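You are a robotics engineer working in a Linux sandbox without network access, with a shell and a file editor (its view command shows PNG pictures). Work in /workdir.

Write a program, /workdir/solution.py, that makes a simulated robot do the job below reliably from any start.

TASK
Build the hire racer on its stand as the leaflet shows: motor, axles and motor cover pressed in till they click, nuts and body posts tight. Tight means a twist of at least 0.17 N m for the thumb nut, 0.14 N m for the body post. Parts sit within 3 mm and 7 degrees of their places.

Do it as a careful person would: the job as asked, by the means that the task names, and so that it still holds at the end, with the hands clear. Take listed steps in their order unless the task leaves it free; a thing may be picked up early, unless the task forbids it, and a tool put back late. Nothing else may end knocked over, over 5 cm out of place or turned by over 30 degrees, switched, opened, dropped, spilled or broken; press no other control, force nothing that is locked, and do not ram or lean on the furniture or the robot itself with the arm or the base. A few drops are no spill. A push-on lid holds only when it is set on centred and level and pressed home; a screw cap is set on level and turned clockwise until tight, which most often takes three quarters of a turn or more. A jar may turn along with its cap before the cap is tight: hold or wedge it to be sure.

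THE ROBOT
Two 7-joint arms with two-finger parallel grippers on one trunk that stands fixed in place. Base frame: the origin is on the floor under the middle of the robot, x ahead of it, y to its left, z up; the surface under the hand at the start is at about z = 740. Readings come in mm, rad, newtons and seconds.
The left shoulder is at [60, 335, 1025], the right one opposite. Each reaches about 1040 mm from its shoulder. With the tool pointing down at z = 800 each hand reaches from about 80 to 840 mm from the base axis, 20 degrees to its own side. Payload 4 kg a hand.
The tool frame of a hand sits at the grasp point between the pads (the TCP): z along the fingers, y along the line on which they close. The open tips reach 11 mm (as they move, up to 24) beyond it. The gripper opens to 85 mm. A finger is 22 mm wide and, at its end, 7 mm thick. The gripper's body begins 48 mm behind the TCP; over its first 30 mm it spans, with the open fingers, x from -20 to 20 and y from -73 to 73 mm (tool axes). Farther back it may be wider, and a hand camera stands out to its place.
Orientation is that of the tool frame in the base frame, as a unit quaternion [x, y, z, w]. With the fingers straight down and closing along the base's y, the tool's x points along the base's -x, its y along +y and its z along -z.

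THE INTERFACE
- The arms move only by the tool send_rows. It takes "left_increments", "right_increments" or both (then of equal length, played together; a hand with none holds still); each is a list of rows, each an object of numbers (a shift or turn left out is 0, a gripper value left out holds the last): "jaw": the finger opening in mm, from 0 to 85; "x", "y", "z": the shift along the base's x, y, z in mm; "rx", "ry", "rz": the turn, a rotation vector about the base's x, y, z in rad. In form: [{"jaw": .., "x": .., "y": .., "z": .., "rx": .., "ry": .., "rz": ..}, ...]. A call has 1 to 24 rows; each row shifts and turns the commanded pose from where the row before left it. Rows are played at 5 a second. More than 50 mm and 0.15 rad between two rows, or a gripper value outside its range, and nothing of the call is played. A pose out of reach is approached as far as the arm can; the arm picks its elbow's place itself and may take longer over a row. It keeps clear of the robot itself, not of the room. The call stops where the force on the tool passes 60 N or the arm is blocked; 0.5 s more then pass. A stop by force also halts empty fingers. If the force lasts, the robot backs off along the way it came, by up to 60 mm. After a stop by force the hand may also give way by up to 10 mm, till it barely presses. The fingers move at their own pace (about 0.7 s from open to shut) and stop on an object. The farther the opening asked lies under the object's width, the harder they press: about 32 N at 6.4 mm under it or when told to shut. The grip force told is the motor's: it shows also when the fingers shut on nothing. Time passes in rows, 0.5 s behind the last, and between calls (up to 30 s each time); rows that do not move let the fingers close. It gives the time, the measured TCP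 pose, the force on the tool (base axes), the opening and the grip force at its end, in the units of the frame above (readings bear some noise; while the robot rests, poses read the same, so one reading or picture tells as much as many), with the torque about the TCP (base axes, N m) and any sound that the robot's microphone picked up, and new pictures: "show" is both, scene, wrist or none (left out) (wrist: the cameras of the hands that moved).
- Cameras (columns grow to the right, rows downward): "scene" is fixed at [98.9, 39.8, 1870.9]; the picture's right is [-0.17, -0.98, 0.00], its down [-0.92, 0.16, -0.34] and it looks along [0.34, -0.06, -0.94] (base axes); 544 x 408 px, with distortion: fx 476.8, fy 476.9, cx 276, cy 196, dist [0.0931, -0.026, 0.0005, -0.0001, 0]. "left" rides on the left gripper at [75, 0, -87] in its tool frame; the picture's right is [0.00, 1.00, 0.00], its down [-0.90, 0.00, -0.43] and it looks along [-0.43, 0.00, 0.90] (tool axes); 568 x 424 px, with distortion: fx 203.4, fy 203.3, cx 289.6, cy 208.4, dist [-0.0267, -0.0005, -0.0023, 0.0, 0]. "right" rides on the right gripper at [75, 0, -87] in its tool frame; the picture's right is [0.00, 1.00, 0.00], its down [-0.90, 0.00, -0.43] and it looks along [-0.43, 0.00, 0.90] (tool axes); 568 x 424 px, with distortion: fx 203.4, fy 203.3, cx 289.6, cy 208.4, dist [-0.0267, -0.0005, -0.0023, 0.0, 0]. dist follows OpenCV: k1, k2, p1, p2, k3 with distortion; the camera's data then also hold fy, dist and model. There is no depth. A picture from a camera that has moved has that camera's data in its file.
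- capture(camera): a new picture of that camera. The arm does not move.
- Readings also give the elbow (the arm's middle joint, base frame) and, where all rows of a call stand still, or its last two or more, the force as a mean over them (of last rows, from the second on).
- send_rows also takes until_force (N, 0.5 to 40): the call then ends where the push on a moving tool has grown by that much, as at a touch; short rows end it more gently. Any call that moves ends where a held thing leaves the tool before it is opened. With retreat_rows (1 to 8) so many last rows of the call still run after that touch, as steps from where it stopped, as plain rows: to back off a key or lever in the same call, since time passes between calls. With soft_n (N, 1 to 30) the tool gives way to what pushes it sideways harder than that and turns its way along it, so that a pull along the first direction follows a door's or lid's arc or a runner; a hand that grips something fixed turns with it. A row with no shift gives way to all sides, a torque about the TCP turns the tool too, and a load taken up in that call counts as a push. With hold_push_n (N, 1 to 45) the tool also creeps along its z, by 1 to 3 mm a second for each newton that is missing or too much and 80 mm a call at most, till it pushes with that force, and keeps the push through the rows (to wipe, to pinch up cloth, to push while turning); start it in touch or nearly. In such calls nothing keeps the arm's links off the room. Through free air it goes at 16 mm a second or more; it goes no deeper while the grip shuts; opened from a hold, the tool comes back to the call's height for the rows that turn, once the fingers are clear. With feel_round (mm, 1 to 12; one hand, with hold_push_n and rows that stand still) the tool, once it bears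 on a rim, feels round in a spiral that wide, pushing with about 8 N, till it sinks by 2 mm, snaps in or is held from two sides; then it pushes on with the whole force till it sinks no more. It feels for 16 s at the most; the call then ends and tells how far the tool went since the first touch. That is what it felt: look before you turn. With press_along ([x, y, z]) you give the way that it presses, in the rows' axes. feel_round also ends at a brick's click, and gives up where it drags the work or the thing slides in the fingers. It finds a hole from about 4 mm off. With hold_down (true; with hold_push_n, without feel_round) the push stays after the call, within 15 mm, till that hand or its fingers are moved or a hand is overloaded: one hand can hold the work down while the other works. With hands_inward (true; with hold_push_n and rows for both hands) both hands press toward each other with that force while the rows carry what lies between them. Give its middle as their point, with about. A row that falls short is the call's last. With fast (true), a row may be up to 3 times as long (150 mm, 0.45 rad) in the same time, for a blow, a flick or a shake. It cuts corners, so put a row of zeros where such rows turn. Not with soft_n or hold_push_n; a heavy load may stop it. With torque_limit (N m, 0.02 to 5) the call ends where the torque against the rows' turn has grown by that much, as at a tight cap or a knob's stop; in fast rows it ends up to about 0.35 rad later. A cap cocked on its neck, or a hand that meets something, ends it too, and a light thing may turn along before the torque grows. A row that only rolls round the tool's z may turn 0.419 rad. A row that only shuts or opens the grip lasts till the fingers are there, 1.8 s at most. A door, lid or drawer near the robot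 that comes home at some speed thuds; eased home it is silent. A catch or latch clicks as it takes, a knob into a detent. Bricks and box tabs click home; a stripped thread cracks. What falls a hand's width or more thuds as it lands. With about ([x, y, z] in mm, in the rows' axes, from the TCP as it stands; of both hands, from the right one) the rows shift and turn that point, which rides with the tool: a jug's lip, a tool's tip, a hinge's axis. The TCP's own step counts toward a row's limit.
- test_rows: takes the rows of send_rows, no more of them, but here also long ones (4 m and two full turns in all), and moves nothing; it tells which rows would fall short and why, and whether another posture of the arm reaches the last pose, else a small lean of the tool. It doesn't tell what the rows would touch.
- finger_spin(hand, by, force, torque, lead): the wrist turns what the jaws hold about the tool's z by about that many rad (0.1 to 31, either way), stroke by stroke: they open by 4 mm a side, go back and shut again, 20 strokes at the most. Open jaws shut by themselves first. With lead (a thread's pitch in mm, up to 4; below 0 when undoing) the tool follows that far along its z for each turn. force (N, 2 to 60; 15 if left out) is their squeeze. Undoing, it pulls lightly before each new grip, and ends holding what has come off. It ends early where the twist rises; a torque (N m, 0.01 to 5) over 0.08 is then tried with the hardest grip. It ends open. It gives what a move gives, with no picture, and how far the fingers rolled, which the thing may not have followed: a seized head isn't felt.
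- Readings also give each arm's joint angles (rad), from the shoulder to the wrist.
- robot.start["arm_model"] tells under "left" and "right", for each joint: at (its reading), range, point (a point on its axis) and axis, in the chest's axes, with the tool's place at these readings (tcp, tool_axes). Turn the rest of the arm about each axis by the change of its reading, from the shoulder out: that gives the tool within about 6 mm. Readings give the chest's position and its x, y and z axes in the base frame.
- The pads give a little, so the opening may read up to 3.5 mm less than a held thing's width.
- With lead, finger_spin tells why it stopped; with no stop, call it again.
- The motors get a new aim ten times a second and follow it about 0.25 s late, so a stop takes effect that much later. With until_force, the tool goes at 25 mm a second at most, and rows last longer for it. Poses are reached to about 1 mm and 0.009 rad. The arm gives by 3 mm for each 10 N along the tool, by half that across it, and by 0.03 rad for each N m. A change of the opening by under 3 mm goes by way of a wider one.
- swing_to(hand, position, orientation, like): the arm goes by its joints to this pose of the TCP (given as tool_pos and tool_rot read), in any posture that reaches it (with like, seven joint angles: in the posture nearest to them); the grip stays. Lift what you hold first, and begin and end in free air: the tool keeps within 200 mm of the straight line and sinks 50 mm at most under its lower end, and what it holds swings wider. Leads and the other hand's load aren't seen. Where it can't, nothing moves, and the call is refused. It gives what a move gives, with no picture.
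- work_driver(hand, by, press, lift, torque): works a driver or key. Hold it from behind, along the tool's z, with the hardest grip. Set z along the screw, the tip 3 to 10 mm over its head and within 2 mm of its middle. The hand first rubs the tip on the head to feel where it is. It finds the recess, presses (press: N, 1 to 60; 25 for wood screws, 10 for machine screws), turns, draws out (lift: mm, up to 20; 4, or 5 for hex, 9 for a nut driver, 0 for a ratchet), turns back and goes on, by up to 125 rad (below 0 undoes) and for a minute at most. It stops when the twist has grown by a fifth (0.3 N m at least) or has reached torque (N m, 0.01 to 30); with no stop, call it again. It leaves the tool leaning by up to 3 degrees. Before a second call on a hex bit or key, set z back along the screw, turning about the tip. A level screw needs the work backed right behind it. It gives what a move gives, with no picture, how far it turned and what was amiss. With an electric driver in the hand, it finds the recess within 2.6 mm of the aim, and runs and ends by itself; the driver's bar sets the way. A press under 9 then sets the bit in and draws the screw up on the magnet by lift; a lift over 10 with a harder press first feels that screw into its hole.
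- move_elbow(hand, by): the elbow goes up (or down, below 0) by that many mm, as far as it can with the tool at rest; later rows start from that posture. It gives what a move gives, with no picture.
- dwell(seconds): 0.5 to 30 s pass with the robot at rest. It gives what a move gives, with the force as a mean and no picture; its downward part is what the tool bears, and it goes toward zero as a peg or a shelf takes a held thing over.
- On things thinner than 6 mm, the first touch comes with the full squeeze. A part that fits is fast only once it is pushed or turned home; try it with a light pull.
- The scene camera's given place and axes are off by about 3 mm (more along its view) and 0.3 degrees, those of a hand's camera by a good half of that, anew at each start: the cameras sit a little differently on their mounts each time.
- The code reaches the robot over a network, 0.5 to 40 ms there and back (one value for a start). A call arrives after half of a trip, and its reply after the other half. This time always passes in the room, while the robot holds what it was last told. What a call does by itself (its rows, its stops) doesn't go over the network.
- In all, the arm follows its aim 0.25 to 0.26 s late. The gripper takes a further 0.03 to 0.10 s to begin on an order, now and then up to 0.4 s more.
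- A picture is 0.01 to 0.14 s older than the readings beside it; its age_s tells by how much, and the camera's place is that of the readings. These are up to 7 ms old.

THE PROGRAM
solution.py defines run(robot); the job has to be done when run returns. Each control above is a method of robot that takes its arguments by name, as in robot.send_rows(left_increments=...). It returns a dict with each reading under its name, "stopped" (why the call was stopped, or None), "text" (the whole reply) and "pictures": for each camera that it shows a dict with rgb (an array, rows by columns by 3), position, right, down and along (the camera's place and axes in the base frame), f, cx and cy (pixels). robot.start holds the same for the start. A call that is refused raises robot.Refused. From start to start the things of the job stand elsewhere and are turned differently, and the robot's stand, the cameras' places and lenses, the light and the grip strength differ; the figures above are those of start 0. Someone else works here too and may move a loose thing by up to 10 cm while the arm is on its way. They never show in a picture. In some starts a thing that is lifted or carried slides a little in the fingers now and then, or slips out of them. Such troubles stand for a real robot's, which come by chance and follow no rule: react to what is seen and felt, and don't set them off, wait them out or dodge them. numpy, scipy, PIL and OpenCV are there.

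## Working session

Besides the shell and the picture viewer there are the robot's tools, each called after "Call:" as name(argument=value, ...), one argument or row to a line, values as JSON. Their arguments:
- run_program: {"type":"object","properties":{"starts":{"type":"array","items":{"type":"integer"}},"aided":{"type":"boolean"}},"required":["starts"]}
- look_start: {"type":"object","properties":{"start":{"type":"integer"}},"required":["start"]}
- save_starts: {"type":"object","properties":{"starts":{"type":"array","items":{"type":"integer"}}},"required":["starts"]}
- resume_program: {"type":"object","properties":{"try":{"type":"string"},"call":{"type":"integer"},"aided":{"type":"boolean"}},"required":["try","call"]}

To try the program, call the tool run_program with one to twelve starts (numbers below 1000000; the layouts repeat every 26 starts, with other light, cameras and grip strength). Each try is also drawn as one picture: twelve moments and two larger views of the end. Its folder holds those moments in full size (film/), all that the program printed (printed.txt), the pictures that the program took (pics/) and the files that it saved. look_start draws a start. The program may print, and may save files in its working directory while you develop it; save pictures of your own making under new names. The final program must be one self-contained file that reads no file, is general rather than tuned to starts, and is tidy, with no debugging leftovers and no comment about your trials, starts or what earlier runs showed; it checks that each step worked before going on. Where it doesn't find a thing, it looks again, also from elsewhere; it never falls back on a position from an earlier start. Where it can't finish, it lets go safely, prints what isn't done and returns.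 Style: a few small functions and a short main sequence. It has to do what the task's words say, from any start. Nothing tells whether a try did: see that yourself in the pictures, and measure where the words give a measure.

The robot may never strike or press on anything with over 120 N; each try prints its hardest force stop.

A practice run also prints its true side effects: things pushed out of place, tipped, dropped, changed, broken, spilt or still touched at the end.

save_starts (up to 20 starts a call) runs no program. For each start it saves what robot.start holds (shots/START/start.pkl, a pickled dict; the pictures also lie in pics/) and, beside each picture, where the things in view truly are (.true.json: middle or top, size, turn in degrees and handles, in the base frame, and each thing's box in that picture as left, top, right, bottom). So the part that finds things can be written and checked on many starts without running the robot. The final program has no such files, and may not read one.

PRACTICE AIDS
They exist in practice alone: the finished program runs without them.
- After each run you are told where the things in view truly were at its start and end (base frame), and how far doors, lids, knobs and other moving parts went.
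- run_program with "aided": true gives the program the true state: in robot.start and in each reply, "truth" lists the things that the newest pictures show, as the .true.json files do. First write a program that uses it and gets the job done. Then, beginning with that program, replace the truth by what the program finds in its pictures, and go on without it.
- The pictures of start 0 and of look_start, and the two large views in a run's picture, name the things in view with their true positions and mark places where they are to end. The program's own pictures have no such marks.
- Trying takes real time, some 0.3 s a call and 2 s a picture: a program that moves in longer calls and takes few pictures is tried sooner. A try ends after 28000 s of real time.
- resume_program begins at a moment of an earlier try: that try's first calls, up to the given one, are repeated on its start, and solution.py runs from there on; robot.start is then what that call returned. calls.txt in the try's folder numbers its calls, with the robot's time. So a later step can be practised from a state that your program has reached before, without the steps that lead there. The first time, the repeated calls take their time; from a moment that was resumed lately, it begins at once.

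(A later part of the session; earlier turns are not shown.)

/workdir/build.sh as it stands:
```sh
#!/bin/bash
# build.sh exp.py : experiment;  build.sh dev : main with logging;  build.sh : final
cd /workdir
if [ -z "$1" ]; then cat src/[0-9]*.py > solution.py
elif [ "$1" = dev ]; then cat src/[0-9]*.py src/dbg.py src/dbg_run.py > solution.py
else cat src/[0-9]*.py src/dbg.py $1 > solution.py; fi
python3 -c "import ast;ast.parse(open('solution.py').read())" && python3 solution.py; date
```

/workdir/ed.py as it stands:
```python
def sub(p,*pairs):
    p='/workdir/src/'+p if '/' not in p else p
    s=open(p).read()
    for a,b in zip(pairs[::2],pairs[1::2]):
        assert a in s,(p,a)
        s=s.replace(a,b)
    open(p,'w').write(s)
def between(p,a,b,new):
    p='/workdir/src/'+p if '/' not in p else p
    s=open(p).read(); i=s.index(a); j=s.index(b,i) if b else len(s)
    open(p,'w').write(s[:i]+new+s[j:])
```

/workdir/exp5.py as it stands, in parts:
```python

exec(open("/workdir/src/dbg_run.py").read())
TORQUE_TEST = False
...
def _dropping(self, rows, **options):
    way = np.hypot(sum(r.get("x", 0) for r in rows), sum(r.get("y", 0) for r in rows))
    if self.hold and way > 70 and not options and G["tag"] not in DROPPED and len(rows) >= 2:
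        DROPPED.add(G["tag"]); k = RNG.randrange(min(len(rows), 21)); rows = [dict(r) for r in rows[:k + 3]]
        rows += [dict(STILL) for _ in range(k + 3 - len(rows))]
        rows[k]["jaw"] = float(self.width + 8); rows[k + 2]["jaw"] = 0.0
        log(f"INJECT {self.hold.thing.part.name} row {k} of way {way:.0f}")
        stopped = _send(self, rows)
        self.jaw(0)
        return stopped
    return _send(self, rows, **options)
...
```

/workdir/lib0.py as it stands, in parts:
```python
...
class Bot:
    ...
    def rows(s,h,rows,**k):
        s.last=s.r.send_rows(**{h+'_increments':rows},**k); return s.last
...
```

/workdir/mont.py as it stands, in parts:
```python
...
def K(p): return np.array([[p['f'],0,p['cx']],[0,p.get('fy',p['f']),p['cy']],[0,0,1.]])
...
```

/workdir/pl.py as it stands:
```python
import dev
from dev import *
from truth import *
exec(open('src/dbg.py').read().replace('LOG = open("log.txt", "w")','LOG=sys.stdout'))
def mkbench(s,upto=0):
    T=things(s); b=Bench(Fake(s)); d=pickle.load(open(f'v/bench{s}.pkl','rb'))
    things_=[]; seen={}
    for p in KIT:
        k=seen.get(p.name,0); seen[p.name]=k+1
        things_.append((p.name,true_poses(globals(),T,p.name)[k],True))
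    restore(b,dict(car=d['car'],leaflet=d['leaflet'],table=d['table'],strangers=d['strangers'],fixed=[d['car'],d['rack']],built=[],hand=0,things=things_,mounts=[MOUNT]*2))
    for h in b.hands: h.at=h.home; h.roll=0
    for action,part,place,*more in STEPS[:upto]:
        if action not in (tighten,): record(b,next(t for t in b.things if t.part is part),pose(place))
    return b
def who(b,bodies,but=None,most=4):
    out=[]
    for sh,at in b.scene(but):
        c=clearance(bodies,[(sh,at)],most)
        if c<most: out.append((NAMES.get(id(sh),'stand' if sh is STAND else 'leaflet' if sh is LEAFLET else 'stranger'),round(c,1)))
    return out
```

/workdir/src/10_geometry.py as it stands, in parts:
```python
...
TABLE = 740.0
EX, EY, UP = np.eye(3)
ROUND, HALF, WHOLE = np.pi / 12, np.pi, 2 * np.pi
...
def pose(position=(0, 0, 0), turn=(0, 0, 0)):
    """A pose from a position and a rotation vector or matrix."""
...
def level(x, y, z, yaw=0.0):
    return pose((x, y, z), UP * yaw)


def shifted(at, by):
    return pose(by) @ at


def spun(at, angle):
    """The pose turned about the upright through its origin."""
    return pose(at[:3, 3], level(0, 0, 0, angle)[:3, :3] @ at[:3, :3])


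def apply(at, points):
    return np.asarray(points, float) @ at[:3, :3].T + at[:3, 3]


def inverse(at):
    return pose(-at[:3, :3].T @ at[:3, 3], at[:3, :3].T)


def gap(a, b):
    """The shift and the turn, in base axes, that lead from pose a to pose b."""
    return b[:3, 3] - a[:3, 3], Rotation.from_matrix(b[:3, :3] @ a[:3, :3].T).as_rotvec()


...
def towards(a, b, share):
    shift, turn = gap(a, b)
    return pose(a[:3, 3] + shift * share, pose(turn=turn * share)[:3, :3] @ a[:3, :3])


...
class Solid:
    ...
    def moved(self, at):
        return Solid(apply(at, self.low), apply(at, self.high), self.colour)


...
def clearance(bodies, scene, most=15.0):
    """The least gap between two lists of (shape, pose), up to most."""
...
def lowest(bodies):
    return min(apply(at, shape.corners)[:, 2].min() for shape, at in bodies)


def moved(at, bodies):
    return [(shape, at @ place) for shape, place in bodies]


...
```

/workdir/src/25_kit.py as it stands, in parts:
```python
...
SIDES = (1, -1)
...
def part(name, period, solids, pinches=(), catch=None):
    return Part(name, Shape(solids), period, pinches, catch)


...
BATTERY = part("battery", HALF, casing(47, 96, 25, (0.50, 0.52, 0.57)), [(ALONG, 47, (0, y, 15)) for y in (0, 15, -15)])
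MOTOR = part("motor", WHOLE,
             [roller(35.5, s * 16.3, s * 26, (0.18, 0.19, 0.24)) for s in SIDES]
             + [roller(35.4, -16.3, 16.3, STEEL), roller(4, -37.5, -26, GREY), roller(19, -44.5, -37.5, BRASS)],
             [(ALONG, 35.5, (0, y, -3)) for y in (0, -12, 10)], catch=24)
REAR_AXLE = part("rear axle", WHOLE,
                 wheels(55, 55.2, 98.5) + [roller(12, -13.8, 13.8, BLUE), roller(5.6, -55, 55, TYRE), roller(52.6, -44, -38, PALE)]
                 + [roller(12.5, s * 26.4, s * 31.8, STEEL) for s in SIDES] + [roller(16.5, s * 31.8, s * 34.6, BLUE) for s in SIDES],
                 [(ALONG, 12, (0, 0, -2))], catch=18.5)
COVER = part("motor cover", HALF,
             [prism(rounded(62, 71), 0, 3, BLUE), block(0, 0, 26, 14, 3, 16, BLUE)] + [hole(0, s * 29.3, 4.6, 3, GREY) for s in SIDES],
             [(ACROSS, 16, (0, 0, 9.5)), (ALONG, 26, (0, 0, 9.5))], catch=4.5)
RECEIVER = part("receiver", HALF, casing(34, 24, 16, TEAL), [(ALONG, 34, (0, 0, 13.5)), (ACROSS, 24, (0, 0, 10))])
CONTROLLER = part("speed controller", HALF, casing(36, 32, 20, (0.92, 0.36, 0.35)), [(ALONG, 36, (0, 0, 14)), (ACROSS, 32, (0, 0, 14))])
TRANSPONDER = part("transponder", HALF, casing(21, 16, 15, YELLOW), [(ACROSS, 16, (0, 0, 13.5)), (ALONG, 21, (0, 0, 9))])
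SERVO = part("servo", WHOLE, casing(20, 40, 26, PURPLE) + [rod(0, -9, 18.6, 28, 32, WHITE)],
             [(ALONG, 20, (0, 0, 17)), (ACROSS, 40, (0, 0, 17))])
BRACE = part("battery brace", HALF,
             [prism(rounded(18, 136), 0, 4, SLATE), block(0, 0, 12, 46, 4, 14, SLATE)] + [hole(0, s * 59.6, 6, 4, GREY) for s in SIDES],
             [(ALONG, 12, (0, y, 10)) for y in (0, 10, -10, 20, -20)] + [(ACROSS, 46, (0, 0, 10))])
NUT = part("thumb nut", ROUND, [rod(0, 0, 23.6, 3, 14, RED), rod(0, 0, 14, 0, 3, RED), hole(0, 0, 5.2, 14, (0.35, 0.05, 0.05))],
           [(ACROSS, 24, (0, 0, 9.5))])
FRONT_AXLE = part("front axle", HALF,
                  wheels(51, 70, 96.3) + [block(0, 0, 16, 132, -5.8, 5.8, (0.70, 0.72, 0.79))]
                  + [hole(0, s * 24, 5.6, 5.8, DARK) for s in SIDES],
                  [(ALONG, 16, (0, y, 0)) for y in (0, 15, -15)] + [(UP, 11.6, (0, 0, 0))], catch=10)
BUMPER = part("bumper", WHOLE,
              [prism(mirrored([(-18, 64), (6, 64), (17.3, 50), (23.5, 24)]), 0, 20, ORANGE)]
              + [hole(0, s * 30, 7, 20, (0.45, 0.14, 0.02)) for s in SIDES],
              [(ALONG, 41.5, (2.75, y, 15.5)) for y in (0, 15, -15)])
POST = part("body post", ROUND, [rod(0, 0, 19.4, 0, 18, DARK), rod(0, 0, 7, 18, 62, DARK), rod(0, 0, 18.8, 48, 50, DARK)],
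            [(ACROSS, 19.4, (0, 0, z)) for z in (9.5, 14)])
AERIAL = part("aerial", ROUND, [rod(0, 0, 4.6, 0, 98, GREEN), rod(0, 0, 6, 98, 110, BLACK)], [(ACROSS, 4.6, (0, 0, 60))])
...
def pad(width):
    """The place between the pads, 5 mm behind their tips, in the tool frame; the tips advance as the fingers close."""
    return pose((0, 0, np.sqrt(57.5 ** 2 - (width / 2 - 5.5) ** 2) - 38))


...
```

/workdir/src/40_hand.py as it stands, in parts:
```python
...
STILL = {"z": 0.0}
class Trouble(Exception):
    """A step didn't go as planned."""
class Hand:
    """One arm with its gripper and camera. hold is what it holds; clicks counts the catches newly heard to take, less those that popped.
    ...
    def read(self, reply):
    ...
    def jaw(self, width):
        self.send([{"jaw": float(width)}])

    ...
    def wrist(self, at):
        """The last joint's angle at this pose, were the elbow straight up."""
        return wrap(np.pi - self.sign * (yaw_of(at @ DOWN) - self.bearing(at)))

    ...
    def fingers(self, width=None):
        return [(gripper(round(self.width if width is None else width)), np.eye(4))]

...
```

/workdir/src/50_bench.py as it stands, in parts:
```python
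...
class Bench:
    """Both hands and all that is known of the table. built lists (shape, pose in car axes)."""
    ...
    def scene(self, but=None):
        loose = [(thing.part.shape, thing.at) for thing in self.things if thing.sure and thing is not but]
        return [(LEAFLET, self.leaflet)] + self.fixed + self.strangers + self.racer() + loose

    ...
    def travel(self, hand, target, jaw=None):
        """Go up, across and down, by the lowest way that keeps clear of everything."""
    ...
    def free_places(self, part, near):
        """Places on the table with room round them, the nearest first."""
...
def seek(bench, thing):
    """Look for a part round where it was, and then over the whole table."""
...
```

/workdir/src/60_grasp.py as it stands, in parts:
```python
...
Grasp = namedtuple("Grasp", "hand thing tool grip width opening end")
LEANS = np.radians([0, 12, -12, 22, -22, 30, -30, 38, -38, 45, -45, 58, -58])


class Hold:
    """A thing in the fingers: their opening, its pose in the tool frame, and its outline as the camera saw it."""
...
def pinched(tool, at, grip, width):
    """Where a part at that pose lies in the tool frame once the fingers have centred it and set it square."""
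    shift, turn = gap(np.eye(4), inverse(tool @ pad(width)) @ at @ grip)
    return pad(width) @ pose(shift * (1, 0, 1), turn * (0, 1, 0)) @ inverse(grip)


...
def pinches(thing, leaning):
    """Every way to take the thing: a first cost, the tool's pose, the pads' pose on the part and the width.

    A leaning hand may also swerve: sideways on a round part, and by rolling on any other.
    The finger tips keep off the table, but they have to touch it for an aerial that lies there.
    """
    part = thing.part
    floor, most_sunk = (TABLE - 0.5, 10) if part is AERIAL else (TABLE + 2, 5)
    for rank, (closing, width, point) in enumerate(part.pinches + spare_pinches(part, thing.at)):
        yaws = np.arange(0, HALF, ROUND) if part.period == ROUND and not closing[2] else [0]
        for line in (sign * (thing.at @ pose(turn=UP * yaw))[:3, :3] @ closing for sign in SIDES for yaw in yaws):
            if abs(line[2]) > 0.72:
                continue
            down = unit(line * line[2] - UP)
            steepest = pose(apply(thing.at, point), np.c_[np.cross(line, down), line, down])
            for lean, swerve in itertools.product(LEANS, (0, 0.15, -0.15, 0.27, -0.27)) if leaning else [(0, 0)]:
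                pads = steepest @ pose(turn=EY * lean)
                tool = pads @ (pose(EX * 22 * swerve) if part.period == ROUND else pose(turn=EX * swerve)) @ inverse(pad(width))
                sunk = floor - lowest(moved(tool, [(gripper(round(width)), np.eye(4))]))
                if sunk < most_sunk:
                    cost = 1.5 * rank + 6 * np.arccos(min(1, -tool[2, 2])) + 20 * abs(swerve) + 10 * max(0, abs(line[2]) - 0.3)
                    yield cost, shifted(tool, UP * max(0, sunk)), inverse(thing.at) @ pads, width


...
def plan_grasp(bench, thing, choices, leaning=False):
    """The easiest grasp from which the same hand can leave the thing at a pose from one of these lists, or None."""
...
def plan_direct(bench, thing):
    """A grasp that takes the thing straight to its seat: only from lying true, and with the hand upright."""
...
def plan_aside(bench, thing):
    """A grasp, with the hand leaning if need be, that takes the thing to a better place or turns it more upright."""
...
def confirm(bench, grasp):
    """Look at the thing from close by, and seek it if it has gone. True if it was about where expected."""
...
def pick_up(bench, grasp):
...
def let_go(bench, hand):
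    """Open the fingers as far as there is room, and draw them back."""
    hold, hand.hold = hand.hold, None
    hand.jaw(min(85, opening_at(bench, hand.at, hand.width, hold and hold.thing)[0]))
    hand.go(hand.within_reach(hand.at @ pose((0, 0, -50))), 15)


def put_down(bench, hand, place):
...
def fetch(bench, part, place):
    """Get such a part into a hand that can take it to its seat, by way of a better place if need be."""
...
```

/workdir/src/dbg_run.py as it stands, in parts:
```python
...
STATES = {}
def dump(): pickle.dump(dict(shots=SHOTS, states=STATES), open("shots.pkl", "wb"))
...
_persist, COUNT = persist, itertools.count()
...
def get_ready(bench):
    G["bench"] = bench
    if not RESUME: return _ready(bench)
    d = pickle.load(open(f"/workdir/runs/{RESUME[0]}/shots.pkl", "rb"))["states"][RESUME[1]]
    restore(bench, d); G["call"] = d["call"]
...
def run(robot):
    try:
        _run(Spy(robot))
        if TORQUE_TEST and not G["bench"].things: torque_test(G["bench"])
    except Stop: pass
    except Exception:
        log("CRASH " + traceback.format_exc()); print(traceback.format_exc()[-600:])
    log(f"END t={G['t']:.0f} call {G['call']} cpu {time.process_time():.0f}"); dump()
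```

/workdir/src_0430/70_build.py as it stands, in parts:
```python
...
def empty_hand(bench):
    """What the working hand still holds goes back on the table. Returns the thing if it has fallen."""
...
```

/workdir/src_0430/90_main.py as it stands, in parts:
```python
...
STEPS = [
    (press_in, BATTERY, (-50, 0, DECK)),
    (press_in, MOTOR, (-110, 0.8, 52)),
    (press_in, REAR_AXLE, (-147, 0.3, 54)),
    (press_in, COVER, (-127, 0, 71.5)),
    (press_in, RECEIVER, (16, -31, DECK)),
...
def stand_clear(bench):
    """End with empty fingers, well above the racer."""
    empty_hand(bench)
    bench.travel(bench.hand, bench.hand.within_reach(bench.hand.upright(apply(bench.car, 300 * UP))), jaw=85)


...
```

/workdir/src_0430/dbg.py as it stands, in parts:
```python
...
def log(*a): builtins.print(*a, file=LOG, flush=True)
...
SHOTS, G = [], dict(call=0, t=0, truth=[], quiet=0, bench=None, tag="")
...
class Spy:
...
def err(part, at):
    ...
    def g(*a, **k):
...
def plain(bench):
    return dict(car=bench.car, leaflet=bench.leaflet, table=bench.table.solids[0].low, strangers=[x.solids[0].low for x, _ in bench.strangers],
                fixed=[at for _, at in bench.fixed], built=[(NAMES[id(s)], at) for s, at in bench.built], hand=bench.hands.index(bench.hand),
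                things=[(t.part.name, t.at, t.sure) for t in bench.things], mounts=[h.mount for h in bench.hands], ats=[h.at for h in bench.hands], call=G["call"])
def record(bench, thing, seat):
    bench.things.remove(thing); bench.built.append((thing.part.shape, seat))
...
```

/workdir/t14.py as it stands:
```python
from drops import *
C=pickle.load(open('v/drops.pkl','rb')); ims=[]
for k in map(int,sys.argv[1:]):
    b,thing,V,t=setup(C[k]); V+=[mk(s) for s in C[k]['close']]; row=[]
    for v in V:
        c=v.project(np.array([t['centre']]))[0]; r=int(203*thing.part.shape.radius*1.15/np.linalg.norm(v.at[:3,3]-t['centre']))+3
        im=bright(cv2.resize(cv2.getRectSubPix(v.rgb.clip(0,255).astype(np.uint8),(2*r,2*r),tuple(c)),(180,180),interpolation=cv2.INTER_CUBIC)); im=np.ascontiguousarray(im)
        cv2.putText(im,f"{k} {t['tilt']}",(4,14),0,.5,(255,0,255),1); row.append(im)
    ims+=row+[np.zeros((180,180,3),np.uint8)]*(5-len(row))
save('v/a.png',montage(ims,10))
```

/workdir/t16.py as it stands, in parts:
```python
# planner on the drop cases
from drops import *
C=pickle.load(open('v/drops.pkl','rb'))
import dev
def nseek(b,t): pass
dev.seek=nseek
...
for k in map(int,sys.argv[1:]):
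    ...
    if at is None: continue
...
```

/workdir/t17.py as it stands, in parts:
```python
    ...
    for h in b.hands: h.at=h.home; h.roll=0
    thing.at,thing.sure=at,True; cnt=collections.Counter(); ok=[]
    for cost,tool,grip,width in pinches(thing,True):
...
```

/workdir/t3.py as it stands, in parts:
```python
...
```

```bash
cd /workdir && export OMP_NUM_THREADS=1 && python3 - <<'E'
from ed import *
sub('60_grasp.py','if abs(line[2]) > 0.72:','if abs(line[2]) > (0.3 if len(yaws) > 1 else 0.72):')
E
sed -i 's/thing.at,thing.sure=at,True; cnt/at=righted(thing.part,at); thing.at,thing.sure=at,True; cnt/' t17.py; python3 t17.py 9 39; python3 t14.py 9 39 46 53
```

```text
9 aerial [695.3, -97.7, 776.0, -86.0, 56.3, 86.4] car [619.9, -49.5] leaflet [771.6, -29.9] {'acc:stand,chassis,receiver': 409, 'reach': 350, 'acc:chassis': 214, 'acc:chassis,receiver': 185, 'acc:stand,chassis': 152, 'acc:stand,chassis,rear axle,receiver': 47, 'acc:stand,chassis,rear axle': 26} 
   OK(w,lean,rel): []
39 aerial [649.1, -98.5, 743.2, -72.5, 67.3, 72.3] car [569.6, 50.3] leaflet [757.2, 21.6] {'acc:table,chassis': 121, 'acc:table,chassis,motor cover': 101, 'reach': 96, 'acc:chassis,motor cover': 92, 'acc:chassis': 90, 'acc:table,motor cover': 86, 'acc:table,chassis,battery brace,thumb nut': 80} 
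   OK(w,lean,rel): []
```

View /workdir/v/a.png

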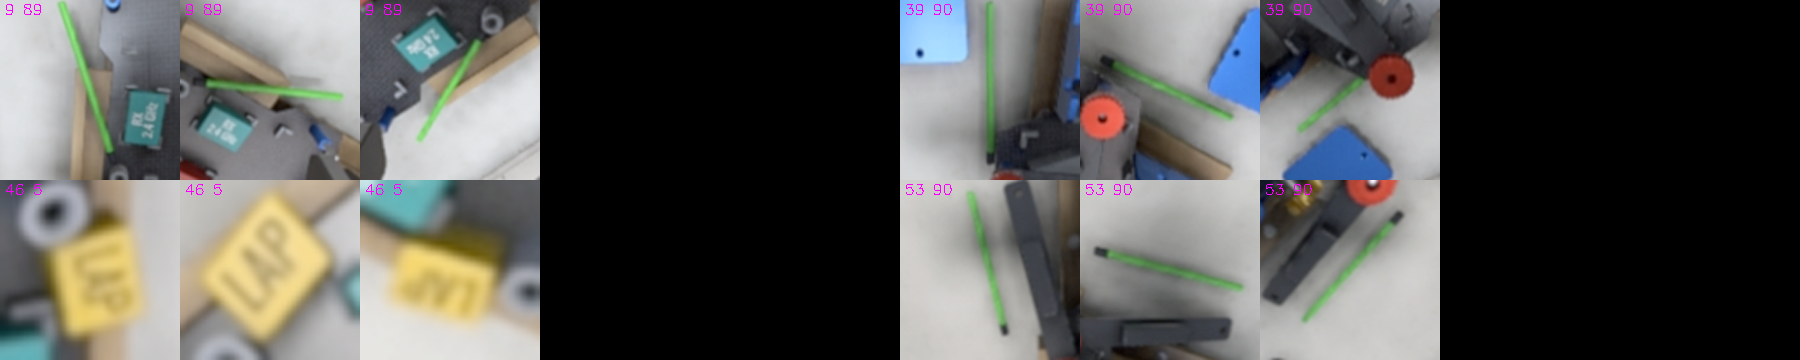

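```bash
cd /workdir && export OMP_NUM_THREADS=1 && python3 - <<'E'
from ed import *
sub('60_grasp.py','''            for lean, swerve in itertools.product(LEANS, (0, 0.15, -0.15, 0.27, -0.27)) if leaning else [(0, 0)]:
''','''            for lean, (swerve, shy) in itertools.product(LEANS, DODGES) if leaning else [(0, (0, 0))]:
''','''                tool = pads @ (pose(EX * 22 * swerve) if part.period == ROUND else pose(turn=EX * swerve)) @ inverse(pad(width))
''','''                dodge = pose(EX * 22 * swerve) if part.period == ROUND else pose(turn=EX * swerve)
                tool = shifted(pads, UP * shy) @ dodge @ inverse(pad(width))
''','+ 20 * abs(swerve) + 10','+ 20 * abs(swerve) + shy + 10',
'''    A leaning hand may also swerve: sideways on a round part, and by rolling on any other.
''','''    A leaning hand may also stay a little shy, or swerve: sideways on a round part, and by rolling on any other.
''','45, -45, 58, -58])\n','45, -45, 58, -58])\nDODGES = ((0, 0), (0, 3.8), (0.15, 0), (-0.15, 0), (0.27, 0), (-0.27, 0))\n')
E
cat > t18.py <<'E'
# carries with a kinematic fake robot
from pl import *
import dev
class Kin:
    Refused=KeyError
    def __init__(s,b): s.b=b; s.trace=[]
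    def send_rows(s,**k):
        side='left' if 'left_increments' in k else 'right'; h=next(h for h in s.b.hands if h.side==side); rows=k[side+'_increments']; at=h.at; w=h.width
        assert 1<=len(rows)<=24
        for r in rows:
            d=np.array([r.get(a,0) for a in 'xyz']); t=np.array([r.get('r'+a,0) for a in 'xyz']); w=r.get('jaw',w)
            assert np.linalg.norm(d)<=50 and np.linalg.norm(t)<=.15,(d,t)
            at=pose(at[:3,3]+d,pose(turn=t)[:3,:3]@at[:3,:3]); s.trace.append(at)
        return {side+'_tool_pos':at[:3,3],side+'_tool_rot':Rotation.from_matrix(at[:3,:3]).as_quat(),side+'_gripper_width':w,side+'_joint angles':[0]*6+[h.wrist(at)],side+'_contact_force':[0,0,0],'stopped':None}
for s in map(int,sys.argv[1:]):
    b=mkbench(s); K=Kin(b); t0=time.time(); out=[]
    for h in b.hands: h.robot=K
    for action,part,place,*more in STEPS:
        if action is tighten: continue
        thing=next(t for t in b.things if t.part is part); thing.place=place; g=plan_direct(b,thing)
        if g:
            h=g.hand; b.hand=h
            for o in b.hands: o.at=o.mean=o.home
            h.at=h.mean=shifted(g.tool,30*UP); h.roll=h.wrist(h.at); h.width=g.width; held=pinched(g.tool,thing.at,g.grip,g.width); h.hold=Hold(thing,g.width,held,None); thing.sure=False; K.trace=[h.at]
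            b.travel(h,shifted(g.end,UP*40)@inverse(held))
            T=K.trace; load=h.fingers()+[(part.shape,held)]; fine=[towards(a,c,u) for a,c in zip(T,T[1:]) for u in (0,.5)]
            gaps=[clearance(moved(a,load),b.scene(),20) for a in fine[2:-2]]; H=[lowest(moved(a,load))-TABLE for a in T]
            out.append(f"{part.name[:7]} n{len(T)} gap{min(gaps,default=0):.0f} h{np.median(H):.0f}/{max(H):.0f}"); h.hold=None
        record(b,thing,pose(place))
    print(s,round(time.time()-t0),'; '.join(out),flush=True)
E
(python3 t18.py 0 3 7 > v/o1.txt 2>&1; python3 t3.py 0 1 2 3 4 5 6 7 8 9 10 11 >> v/o1.txt 2>&1) & (python3 t16.py 9 46 > v/o2.txt 2>&1;  python3 t4.py $(for i in $(seq 12 23); do echo start$i; done) >> v/o2.txt 2>&1); wait; cat v/o1.txt v/o2.txt | cut -c1-520
```

```text
0 4 battery n28 gap16 h72/90; motor n11 gap19 h90/100; rear ax n17 gap18 h75/135; receive n23 gap18 h50/80; speed c n14 gap18 h80/80; transpo n19 gap18 h60/80; servo n17 gap17 h60/80; battery n14 gap14 h82/98; thumb n n12 gap13 h87/102; thumb n n16 gap17 h105/105; front a n16 gap7 h85/90; bumper n18 gap20 h30/100; body po n33 gap17 h90/100; body po n19 gap10 h100/100; aerial n18 gap20 h128/128
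3 4 battery n22 gap16 h80/90; motor n13 gap18 h90/100; rear ax n15 gap18 h66/100; speed c n21 gap15 h55/75; transpo n13 gap17 h80/80; servo n17 gap17 h80/80; battery n12 gap18 h83/98; thumb n n26 gap18 h104/135; thumb n n14 gap17 h102/105; front a n15 gap19 h80/90; aerial n20 gap20 h128/128
7 5 motor n12 gap19 h85/100; rear ax n15 gap19 h40/100; receive n16 gap17 h76/80; speed c n14 gap20 h65/73; servo n12 gap17 h80/80; battery n18 gap20 h77/98; thumb n n21 gap17 h105/135; front a n17 gap19 h80/90; bumper n21 gap17 h30/100; body po n21 gap10 h93/100; body po n29 gap17 h100/100; aerial n21 gap20 h118/128
0 18 aside(front axle l lean 0 open+16 [396. -85.]->[400. 325.]); aside(motor cover r lean 12 open+16 [ 776. -408.]->[ 500. -300.]); battery brace l w12 open+7 endroom 6.3
1 23 aside(thumb nut r lean 0 open+16 [ 675. -114.]->[ 475. -175.]); aside(thumb nut r lean 30 open+16 [ 839. -180.]->[ 575. -175.]); aside(body post r lean 12 open+16 [ 755. -158.]->[450.  25.]); aside(body post r lean 0 open+16 [ 656. -382.]->[ 550. -175.])
2 5 
3 36 aside(motor cover r lean 0 open+16 [667. -57.]->[ 450. -200.]); aside(body post r lean 0 open+16 [ 671. -158.]->[425. 175.]); aside(body post r lean 38 open+16 [ 623. -163.]->[650. 275.]); aside(receiver l lean 38 open+16 [845. 290.]->[650. 350.]); aside(battery brace l lean 0 open+7 [445. 127.]->[ 450. -175.]); aside(bumper l lean 0 open+16 [666. 134.]->[600. 325.])
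4 31 aside(front axle l lean 0 open+16 [448.  -2.]->[525. 350.]); aside(body post r lean 0 open+16 [ 645. -162.]->[450.  25.]); aside(bumper l lean 12 open+16 [811. 367.]->[650. 275.]); aside(body post r lean 0 open+16 [ 631. -442.]->[ 550. -175.])
5 26 aside(front axle r lean 0 open+16 [ 450. -200.]->[450. 225.]); aside(receiver l lean 12 open+16 [759. 186.]->[675. 250.]); aside(thumb nut r lean 12 open+16 [ 782. -490.]->[ 600. -300.])
6 16 aside(receiver l lean 30 open+16 [785. 189.]->[650. 275.]); aside(bumper l lean 12 open+16 [791. 319.]->[650. 250.]); aside(body post r lean 0 open+16 [ 539. -277.]->[450. -75.])
7 20 aside(battery l lean 15 open+16 [811. 187.]->[675. 300.]); aside(motor cover r lean 0 open+16 [ 494. -217.]->[ 525. -300.]); aside(transponder l lean 22 open+16 [723.  15.]->[675. -25.]); aside(thumb nut r lean 12 open+16 [732. -84.]->[ 675. -275.])
8 15 aside(motor cover r lean 12 open+16 [697.  -9.]->[ 525. -250.]); aside(body post r lean 0 open+16 [ 607. -320.]->[450. -75.])
9 6 aside(motor cover r lean 22 open+16 [ 787. -529.]->[ 550. -375.])
10 10 aside(body post r lean 0 open+16 [ 520. -281.]->[ 350. -325.])
11 19 aside(body post r lean 0 open+16 [ 694. -390.]->[675. -50.])
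9 aerial 32 r w5+4 lean 0/0 tilt 90->90; direct lean 30/60
46 transponder 23 NOWAY
/workdir/t4.py:21: RuntimeWarning: invalid value encountered in arccos
  tilt=np.degrees(np.arccos(t.at[2,2])); yaw=np.degrees(wrap(yaw_of(t.at)-np.radians(x['yaw']+TRUE[t.part.name][1]),t.part.period)) if t.part.period>1 else 0
12 23 aside(battery brace r lean 0 open+16 [ 550. -216.]->[ 575. -325.]); aside(motor cover r lean 30 open+16 [ 839. -431.]->[ 600. -425.]); aside(bumper l lean 12 open+16 [787. 282.]->[650. 200.]); aside(body post r lean 22 open+16 [ 824. -327.]->[ 500. -125.])
13 15 [thumb nut err=[0.2 -0.4 -0.8] yaw 0.0 truetilt 19 mytilt 18]; aside(thumb nut r lean 30 open+16 [ 478. -183.]->[350.  25.]); aside(servo l lean 12 open+16 [704. 255.]->[550. 225.]); battery brace l w12 open+4 endroom 6.3
14 51 [body post err=[-0.8 -1.0 -1.2] yaw 0.0 truetilt 87 mytilt 90]; aside(transponder r lean 0 open+16 [ 524. -216.]->[500. -50.]); aside(body post r lean 0 open+16 [ 519. -290.]->[ 525. -350.]); aside(thumb nut r lean 12 open+16 [ 784. -257.]->[ 625. -325.]); aside(thumb nut r lean 12 open+16 [ 794. -409.]->[ 625. -325.]); aside(body post r lean 45 open+16 [ 673. -394.]->[ 625. -325.])
15 11 motor l w35.5 open+7 endroom 2.2; aside(body post r lean 0 open+16 [ 588. -349.]->[ 525. -175.])
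16 28 [thumb nut err=[2.3 -0.2 -2.0] yaw 0.0 truetilt 20 mytilt 0]; aside(thumb nut r lean 38 open+11 [ 476. -205.]->[ 525. -375.]); aside(speed controller r lean 22 open+16 [231. 306.]->[300. 100.]); aside(body post r lean 12 open+16 [ 268. -357.]->[ 300. -150.])
17 21 [thumb nut err=[0.1 -0.8 -0.4] yaw 0.0 truetilt 0 mytilt 5]; aside(thumb nut l lean 12 open+16 [432. -50.]->[ 400. -175.])
18 6 aside(thumb nut r lean 0 open+16 [ 617. -195.]->[ 400. -275.])
19 3 
20 7 aside(thumb nut r lean 0 open+16 [ 431. -107.]->[ 475. -175.])
21 8 aside(thumb nut r lean 12 open+16 [ 793. -299.]->[ 525. -225.])
22 3 aside(servo l lean 22 open+16 [284. 383.]->[350. 275.])
23 14 [transponder err=[-0.4 -1.0 0.1] yaw -4.9 truetilt 0 mytilt 0]; aside(thumb nut l lean 0 open+16 [426. -74.]->[350.  75.]); aside(body post r lean 0 open+16 [ 719. -222.]->[ 525. -175.])
```

```bash
cd /workdir && export OMP_NUM_THREADS=1 && cat > exp6.py <<'E'

exec(open("/workdir/src/dbg_run.py").read())
TORQUE_TEST = False
import random
class Late(Exception): pass
LIMIT = [1e9]
_read = Hand.read
def _timed(self, reply):
    r = _read(self, reply)
    if G["t"] > LIMIT[0]: LIMIT[0] = 1e9; raise Late
    return r
Hand.read = _timed
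def step_of(part): return next(s for s in STEPS if s[1] is part)
def thing_of(b, part): return min((t for t in b.things if t.part is part), key=lambda t: not (t.sure and plan_direct(b, t)))
def turn_over(b, thing, rests):
    shape = thing.part.shape
    confirm(b, plan_direct(b, thing) or plan_aside(b, thing))
    spots = sorted(b.free_places(NUT, []), key=lambda s: np.linalg.norm(gap(s, b.car)[0]) / 8 - clearance([(NUT.shape, s)], b.scene(thing), 100))[:90:9]
    if thing.part.period == ROUND: rests = [at @ pose(turn=UP * roll) for at in rests for roll in np.arange(0, WHOLE, HALF / 4)]
    rests = [shifted(at, UP * (TABLE - lowest([(shape, at)])) - apply(at, shape.middle) * (1, 1, 0)) for at in rests]
    g = plan_grasp(b, thing, ([level(*s[:2, 3], 0, yaw) @ r for r in rests for yaw in np.arange(0, WHOLE, HALF / 4)] for s in spots), True)
    if not g: raise Trouble("can't spoil")
    pick_up(b, g); put_down(b, g.hand, g.end); log("SPOILT", thing.part.name); seek(b, thing)
def tilt(axis, deg): return [pose(turn=axis * s * np.radians(deg)) for s in SIDES]
def finish(b, part):
    if part in (NUT, POST):
        others = [t for t in b.things if t.part is part and t is not G["spoilt"]]
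        for t in others: t.part = part._replace()
        try: hand, seat = fetch(b, part, step_of(part)[2]); log("FETCHED", err(part, hand.at @ hand.hold.at)); empty_hand(b)
        finally:
            for t in others: t.part = part
    else: _persist(b, *step_of(part))
def spoil(part, *turns):
    def go(b):
        thing = G["spoilt"] = thing_of(b, part)
        for rests in turns: turn_over(b, thing, rests)
        finish(b, part)
    return part.name, go
def drop_on_car(part, shift, height):
    def go(b):
        hand, seat = fetch(b, part, step_of(part)[2])
        b.travel(hand, spun(b.car @ shifted(seat, np.array((*shift, height))), 0.5 * np.sign(hand.wrist(b.car @ seat @ inverse(hand.hold.at))) * hand.sign) @ inverse(hand.hold.at))
        hand.hold.width = 0; hand.jaw(hand.width + 10); hand.jaw(0) if 0 else None
        hand.hold.thing.at = hand.at @ hand.hold.at; thing, hand.hold = hand.hold.thing, None; log("SPOILT", part.name); let_go(b, hand); seek(b, thing)
        finish(b, part)
    return part.name, go
RNG, ARMED = random.Random(5), [False]
_send = Hand.send
def _dropping(self, rows, **options):
    way = np.hypot(sum(r.get("x", 0) for r in rows), sum(r.get("y", 0) for r in rows))
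    if self.hold and way > 70 and not options and ARMED[0] and len(rows) >= 2:
        ARMED[0] = False; k = RNG.randrange(min(len(rows), 21)); rows = [dict(r) for r in rows[:k + 3]]
        rows += [dict(STILL) for _ in range(k + 3 - len(rows))]
        rows[k]["jaw"] = float(self.width + 8)
        log(f"INJECT {self.hold.thing.part.name} row {k} of way {way:.0f}")
        stopped = _send(self, rows)
        self.jaw(0)
        return stopped
    return _send(self, rows, **options)
Hand.send = _dropping
def carry_drop(part):
    def go(b):
        ARMED[0] = True; _persist(b, *step_of(part))
    return part.name, go
PLANS = [
    [spoil(BATTERY, tilt(EY, 80)), spoil(AERIAL, tilt(EY, 35)), spoil(SERVO, tilt(EY, 90) + tilt(EX, 90)), spoil(BUMPER, tilt(EY, 85))],
    [spoil(AERIAL, tilt(EY, 35)), spoil(NUT, tilt(EY, 90), tilt(EY, 180)), spoil(TRANSPONDER, tilt(EY, 90) + tilt(EX, 90)), spoil(POST, tilt(EY, 40))],
    [drop_on_car(MOTOR, (-8, 10), 50), spoil(RECEIVER, tilt(EX, 90) + tilt(EY, 90), tilt(EX, 180) + tilt(EY, 180)), drop_on_car(SERVO, (25, 12), 40), drop_on_car(CONTROLLER, (15, -12), 35), drop_on_car(FRONT_AXLE, (-12, 10), 40)],
    [carry_drop(p) for p in (BATTERY, MOTOR, REAR_AXLE, COVER, RECEIVER, CONTROLLER, TRANSPONDER, SERVO, BRACE)]]
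def run(robot):
    for index in range(4):
        try: os.mkdir(f"/workdir/v/lock{index}"); break
        except FileExistsError: pass
    try:
        b = Bench(Spy(robot)); get_ready(b)
        for k, (name, go) in enumerate(PLANS[index]):
            if G["t"] > 1000: break
            STATES[k] = plain(b); G["tag"] = f"{k} {name}"; dump(); LIMIT[0] = G["t"] + 400
            log(f"STEP {k} plan {index} {name} t={G['t']:.0f} call {G['call']} cpu {time.process_time():.0f}")
            try: go(b); log("DONE", name)
            except (Trouble, Late) as t:
                log(f"GAVE UP {name} {t}"); LIMIT[0] = 1e9
                try: empty_hand(b)
                except Trouble: b.hand.hold = None
            LIMIT[0] = 1e9
        stand_clear(b)
    except Exception:
        log("CRASH " + traceback.format_exc()); print(traceback.format_exc()[-600:])
    log(f"END t={G['t']:.0f} call {G['call']} cpu {time.process_time():.0f}"); dump()
E
rm -rf v/lock*; ./build.sh exp6.py; rm -f log.txt
```

```text
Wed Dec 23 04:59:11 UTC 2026
```

Call:
run_program(
  starts=[200,201,202,203],
  aided=true,
)

```text
start 200: the program ran to its end; ended at 819 s after 471 calls; force stops 0; side effects: none; picture: runs/025_start200/film.png
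truly, at the start (base frame, mm): short battery middle [501.0, 214.0, 752.0], turned -73.0 degrees; steering servo middle [636.0, 66.0, 756.0], turned -177.0 degrees; speed controller middle [613.0, 243.0, 750.0], turned 70.0 degrees; radio receiver middle [419.0, 90.0, 748.0], turned 88.0 degrees; lap transponder middle [589.0, 185.0, 747.0], turned 121.0 degrees; battery brace middle [348.0, 76.0, 747.0], turned 89.0 degrees; foam bumper middle [586.0, 400.0, 750.0], turned 156.0 degrees; aerial tube middle [623.0, -318.0, 803.0], turned -79.0 degrees; electric motor middle [433.0, -353.0, 758.0], turned -107.0 degrees; rear axle middle [438.0, -445.0, 768.0], turned -89.0 degrees; front axle middle [356.0, -114.0, 766.0], turned 5.0 degrees; motor cover middle [532.0, -324.0, 748.0], turned -90.0 degrees; thumb nut middle [617.0, -194.0, 747.0], turned -36.0 degrees; thumb nut middle [575.0, -265.0, 747.0], turned 172.0 degrees; body post middle [656.0, -243.0, 771.0], turned -39.0 degrees; body post middle [460.0, -278.0, 771.0], turned 128.0 degrees
truly, at the end (base frame, mm): short battery middle [501.0, 214.0, 752.0], turned -73.0 degrees; steering servo middle [401.0, 312.0, 760.0], turned -180.0 degrees; speed controller middle [613.0, 243.0, 750.0], turned 70.0 degrees; radio receiver middle [419.0, 90.0, 748.0], turned 88.0 degrees; lap transponder middle [589.0, 185.0, 747.0], turned 121.0 degrees; battery brace middle [348.0, 76.0, 747.0], turned 89.0 degrees; foam bumper middle [586.0, 400.0, 750.0], turned 156.0 degrees; aerial tube middle [565.0, 7.0, 828.0], turned -77.0 degrees; electric motor middle [435.0, -346.0, 758.0], turned -107.0 degrees; rear axle middle [438.0, -445.0, 768.0], turned -89.0 degrees; front axle middle [356.0, -114.0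, 766.0], turned 5.0 degrees; motor cover middle [532.0, -324.0, 748.0], turned -90.0 degrees; thumb nut middle [617.0, -194.0, 747.0], turned -36.0 degrees; thumb nut middle [575.0, -265.0, 747.0], turned 172.0 degrees; body post middle [656.0, -243.0, 771.0], turned -39.0 degrees; body post middle [460.0, -277.0, 771.0], turned 127.0 degrees
the fingers met something on their way down; trying again

start 201: the program ran to its end; ended at 1326 s after 542 calls; force stops 0; side effects: none; picture: runs/025_start201/film.png
truly, at the start (base frame, mm): short battery middle [363.0, 470.0, 752.0], turned -171.0 degrees; steering servo middle [572.0, 193.0, 756.0], turned -11.0 degrees; speed controller middle [516.0, 268.0, 750.0], turned 46.0 degrees; radio receiver middle [654.0, 250.0, 748.0], turned -61.0 degrees; lap transponder middle [369.0, 366.0, 747.0], turned 71.0 degrees; battery brace middle [331.0, 141.0, 747.0], turned -47.0 degrees; foam bumper middle [603.0, 402.0, 750.0], turned -112.0 degrees; aerial tube middle [559.0, -193.0, 803.0], turned -90.0 degrees; electric motor middle [351.0, -252.0, 758.0], turned -99.0 degrees; rear axle middle [410.0, -333.0, 768.0], turned -88.0 degrees; front axle middle [306.0, -87.0, 766.0], turned -6.0 degrees; motor cover middle [557.0, -469.0, 748.0], turned -35.0 degrees; thumb nut middle [632.0, -372.0, 747.0], turned 1.0 degrees; thumb nut middle [491.0, -211.0, 747.0], turned -20.0 degrees; body post middle [394.0, -166.0, 771.0], turned 71.0 degrees; body post middle [608.0, -130.0, 771.0], turned 86.0 degrees
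truly, at the end (base frame, mm): short battery middle [452.0, 107.0, 793.0], turned 118.0 degrees; steering servo middle [572.0, 193.0, 756.0], turned -11.0 degrees; speed controller middle [516.0, 268.0, 750.0], turned 46.0 degrees; radio receiver middle [654.0, 250.0, 748.0], turned -61.0 degrees; lap transponder middle [369.0, 366.0, 747.0], turned 71.0 degrees; battery brace middle [331.0, 141.0, 747.0], turned -47.0 degrees; foam bumper middle [603.0, 402.0, 750.0], turned -112.0 degrees; aerial tube middle [559.0, -193.0, 803.0], turned -89.0 degrees; electric motor middle [394.0, -237.0, 758.0], turned 88.0 degrees; rear axle middle [463.0, -136.0, 768.0], turned -103.0 degrees; front axle middle [306.0, -87.0, 766.0], turned -6.0 degrees; motor cover middle [557.0, -469.0, 748.0], turned -35.0 degrees; thumb nut middle [632.0, -372.0, 747.0], turned 1.0 degrees; thumb nut middle [491.0, -211.0, 747.0], turned -20.0 degrees; body post middle [412.0, -46.0, 750.0], turned -174.0 degrees; body post middle [608.0, -130.0, 771.0], turned 86.0 degrees
the fingers met something on their way down; trying again
the battery slipped from the fingers; trying again
there is no way to take the battery; trying again
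there is no way to take the battery; trying again
the motor slipped from the fingers; trying again
there is no way to take the motor; trying again
there is no way to take the motor; trying again
there is no way to take the motor; trying again
there is no way to take the motor; trying again
the rear axle slipped from the fingers; trying again
the rear axle slipped from the fingers; trying again
there is no way to take the rear axle; trying again
there is no way to take the rear axle; trying again

start 202: the program ran to its end; ended at 355 s after 202 calls; force stops 0; side effects: none; picture: runs/025_start202/film.png
truly, at the start (base frame, mm): short battery middle [372.0, 209.0, 752.0], turned -86.0 degrees; steering servo middle [415.0, 341.0, 756.0], turned 144.0 degrees; speed controller middle [596.0, 535.0, 750.0], turned -16.0 degrees; radio receiver middle [512.0, 489.0, 748.0], turned -150.0 degrees; lap transponder middle [382.0, 99.0, 747.0], turned -141.0 degrees; battery brace middle [638.0, -11.0, 747.0], turned 105.0 degrees; foam bumper middle [578.0, 396.0, 750.0], turned -93.0 degrees; aerial tube middle [592.0, -201.0, 803.0], turned -86.0 degrees; electric motor middle [467.0, -249.0, 758.0], turned -73.0 degrees; rear axle middle [442.0, -347.0, 768.0], turned -93.0 degrees; front axle middle [357.0, -52.0, 766.0], turned 4.0 degrees; motor cover middle [488.0, -463.0, 748.0], turned 122.0 degrees; thumb nut middle [431.0, -107.0, 747.0], turned 101.0 degrees; thumb nut middle [361.0, -280.0, 747.0], turned 97.0 degrees; body post middle [641.0, -225.0, 771.0], turned 108.0 degrees; body post middle [423.0, -161.0, 771.0], turned -75.0 degrees
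truly, at the end (base frame, mm): short battery middle [372.0, 209.0, 752.0], turned -86.0 degrees; steering servo middle [415.0, 341.0, 756.0], turned 144.0 degrees; speed controller middle [596.0, 535.0, 750.0], turned -16.0 degrees; radio receiver middle [512.0, 489.0, 748.0], turned -150.0 degrees; lap transponder middle [374.0, 101.0, 747.0], turned -89.0 degrees; battery brace middle [638.0, -11.0, 747.0], turned 105.0 degrees; foam bumper middle [578.0, 396.0, 750.0], turned -93.0 degrees; aerial tube middle [550.0, -184.0, 743.0], turned -56.0 degrees; electric motor middle [467.0, -249.0, 758.0], turned -73.0 degrees; rear axle middle [442.0, -347.0, 768.0], turned -93.0 degrees; front axle middle [357.0, -52.0, 766.0], turned 4.0 degrees; motor cover middle [488.0, -463.0, 748.0], turned 122.0 degrees; thumb nut middle [431.0, -106.0, 747.0], turned 105.0 degrees; thumb nut middle [361.0, -280.0, 747.0], turned 97.0 degrees; body post middle [641.0, -225.0, 771.0], turned 108.0 degrees; body post middle [370.0, 473.0, 750.0], turned 84.0 degrees

start 203: the program ran to its end; ended at 1054 s after 571 calls; force stops 0; side effects: pressed on wallx- with the arm or base; picture: runs/025_start203/film.png
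truly, at the start (base frame, mm): short battery middle [645.0, 41.0, 752.0], turned 175.0 degrees; steering servo middle [629.0, 218.0, 756.0], turned 136.0 degrees; speed controller middle [384.0, 264.0, 750.0], turned 69.0 degrees; radio receiver middle [445.0, 306.0, 748.0], turned 90.0 degrees; lap transponder middle [640.0, 352.0, 747.0], turned 89.0 degrees; battery brace middle [545.0, 238.0, 747.0], turned 124.0 degrees; foam bumper middle [457.0, 386.0, 750.0], turned -23.0 degrees; aerial tube middle [609.0, -243.0, 803.0], turned -90.0 degrees; electric motor middle [425.0, -258.0, 758.0], turned -67.0 degrees; rear axle middle [460.0, -360.0, 768.0], turned -95.0 degrees; front axle middle [357.0, -88.0, 766.0], turned -5.0 degrees; motor cover middle [512.0, -532.0, 748.0], turned 104.0 degrees; thumb nut middle [650.0, -63.0, 747.0], turned -147.0 degrees; thumb nut middle [794.0, -298.0, 747.0], turned 133.0 degrees; body post middle [681.0, -359.0, 771.0], turned 125.0 degrees; body post middle [675.0, -423.0, 771.0], turned -29.0 degrees
truly, at the end (base frame, mm): short battery middle [376.0, -1.0, 761.0], turned 0.0 degrees; speed controller middle [384.0, 264.0, 750.0], turned 69.0 degrees; lap transponder middle [640.0, 352.0, 747.0], turned 89.0 degrees; battery brace middle [512.0, 193.0, 747.0], turned -177.0 degrees; foam bumper middle [457.0, 386.0, 750.0], turned -23.0 degrees; aerial tube middle [609.0, -243.0, 803.0], turned -90.0 degrees; electric motor middle [529.0, -110.0, 792.0], turned -90.0 degrees; rear axle middle [460.0, -360.0, 768.0], turned -95.0 degrees; front axle middle [478.0, 117.0, 784.0], turned -42.0 degrees; motor cover middle [512.0, -532.0, 748.0], turned 104.0 degrees; thumb nut middle [650.0, -63.0, 747.0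], turned -147.0 degrees; thumb nut middle [794.0, -298.0, 747.0], turned 133.0 degrees; body post middle [681.0, -359.0, 771.0], turned 125.0 degrees; body post middle [675.0, -423.0, 771.0], turned -29.0 degrees; pan car chassis middle [520.0, 1.0, 794.0], turned -90.0 degrees; hire racer leaflet middle [832.0, 3.0, 873.0], turned -81.0 degrees
the left hand didn't get through: stopped in row 18 (left hand): the arm was blocked (upper arm on something outside); the commanded pose is now the measured one; trying again
the left hand didn't get through: stopped in row 1 (left hand): the arm was blocked (upper arm on something outside); the commanded pose is now the measured one; trying again
the left hand didn't get through: stopped in row 1 (left hand): the arm was blocked (upper arm on something outside); the commanded pose is now the measured one; trying again
the left hand didn't get through: stopped in row 1 (left hand): the arm was blocked (upper arm on something outside); the commanded pose is now the measured one; trying again
the left hand didn't get through: stopped in row 1 (left hand): the arm was blocked (upper arm on something outside); the commanded pose is now the measured one; trying again
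the left hand didn't get through: stopped in row 1 (left hand): the arm was blocked (upper arm on something outside); the commanded pose is now the measured one; trying again
the left hand didn't get through: stopped in row 1 (left hand): the arm was blocked (upper arm on something outside); the commanded pose is now the measured one; trying again
the left hand didn't get through: stopped in row 1 (left hand): the arm was blocked (upper arm on something outside); the commanded pose is now the measured one; trying again
the left hand can't reach that far; trying again
```

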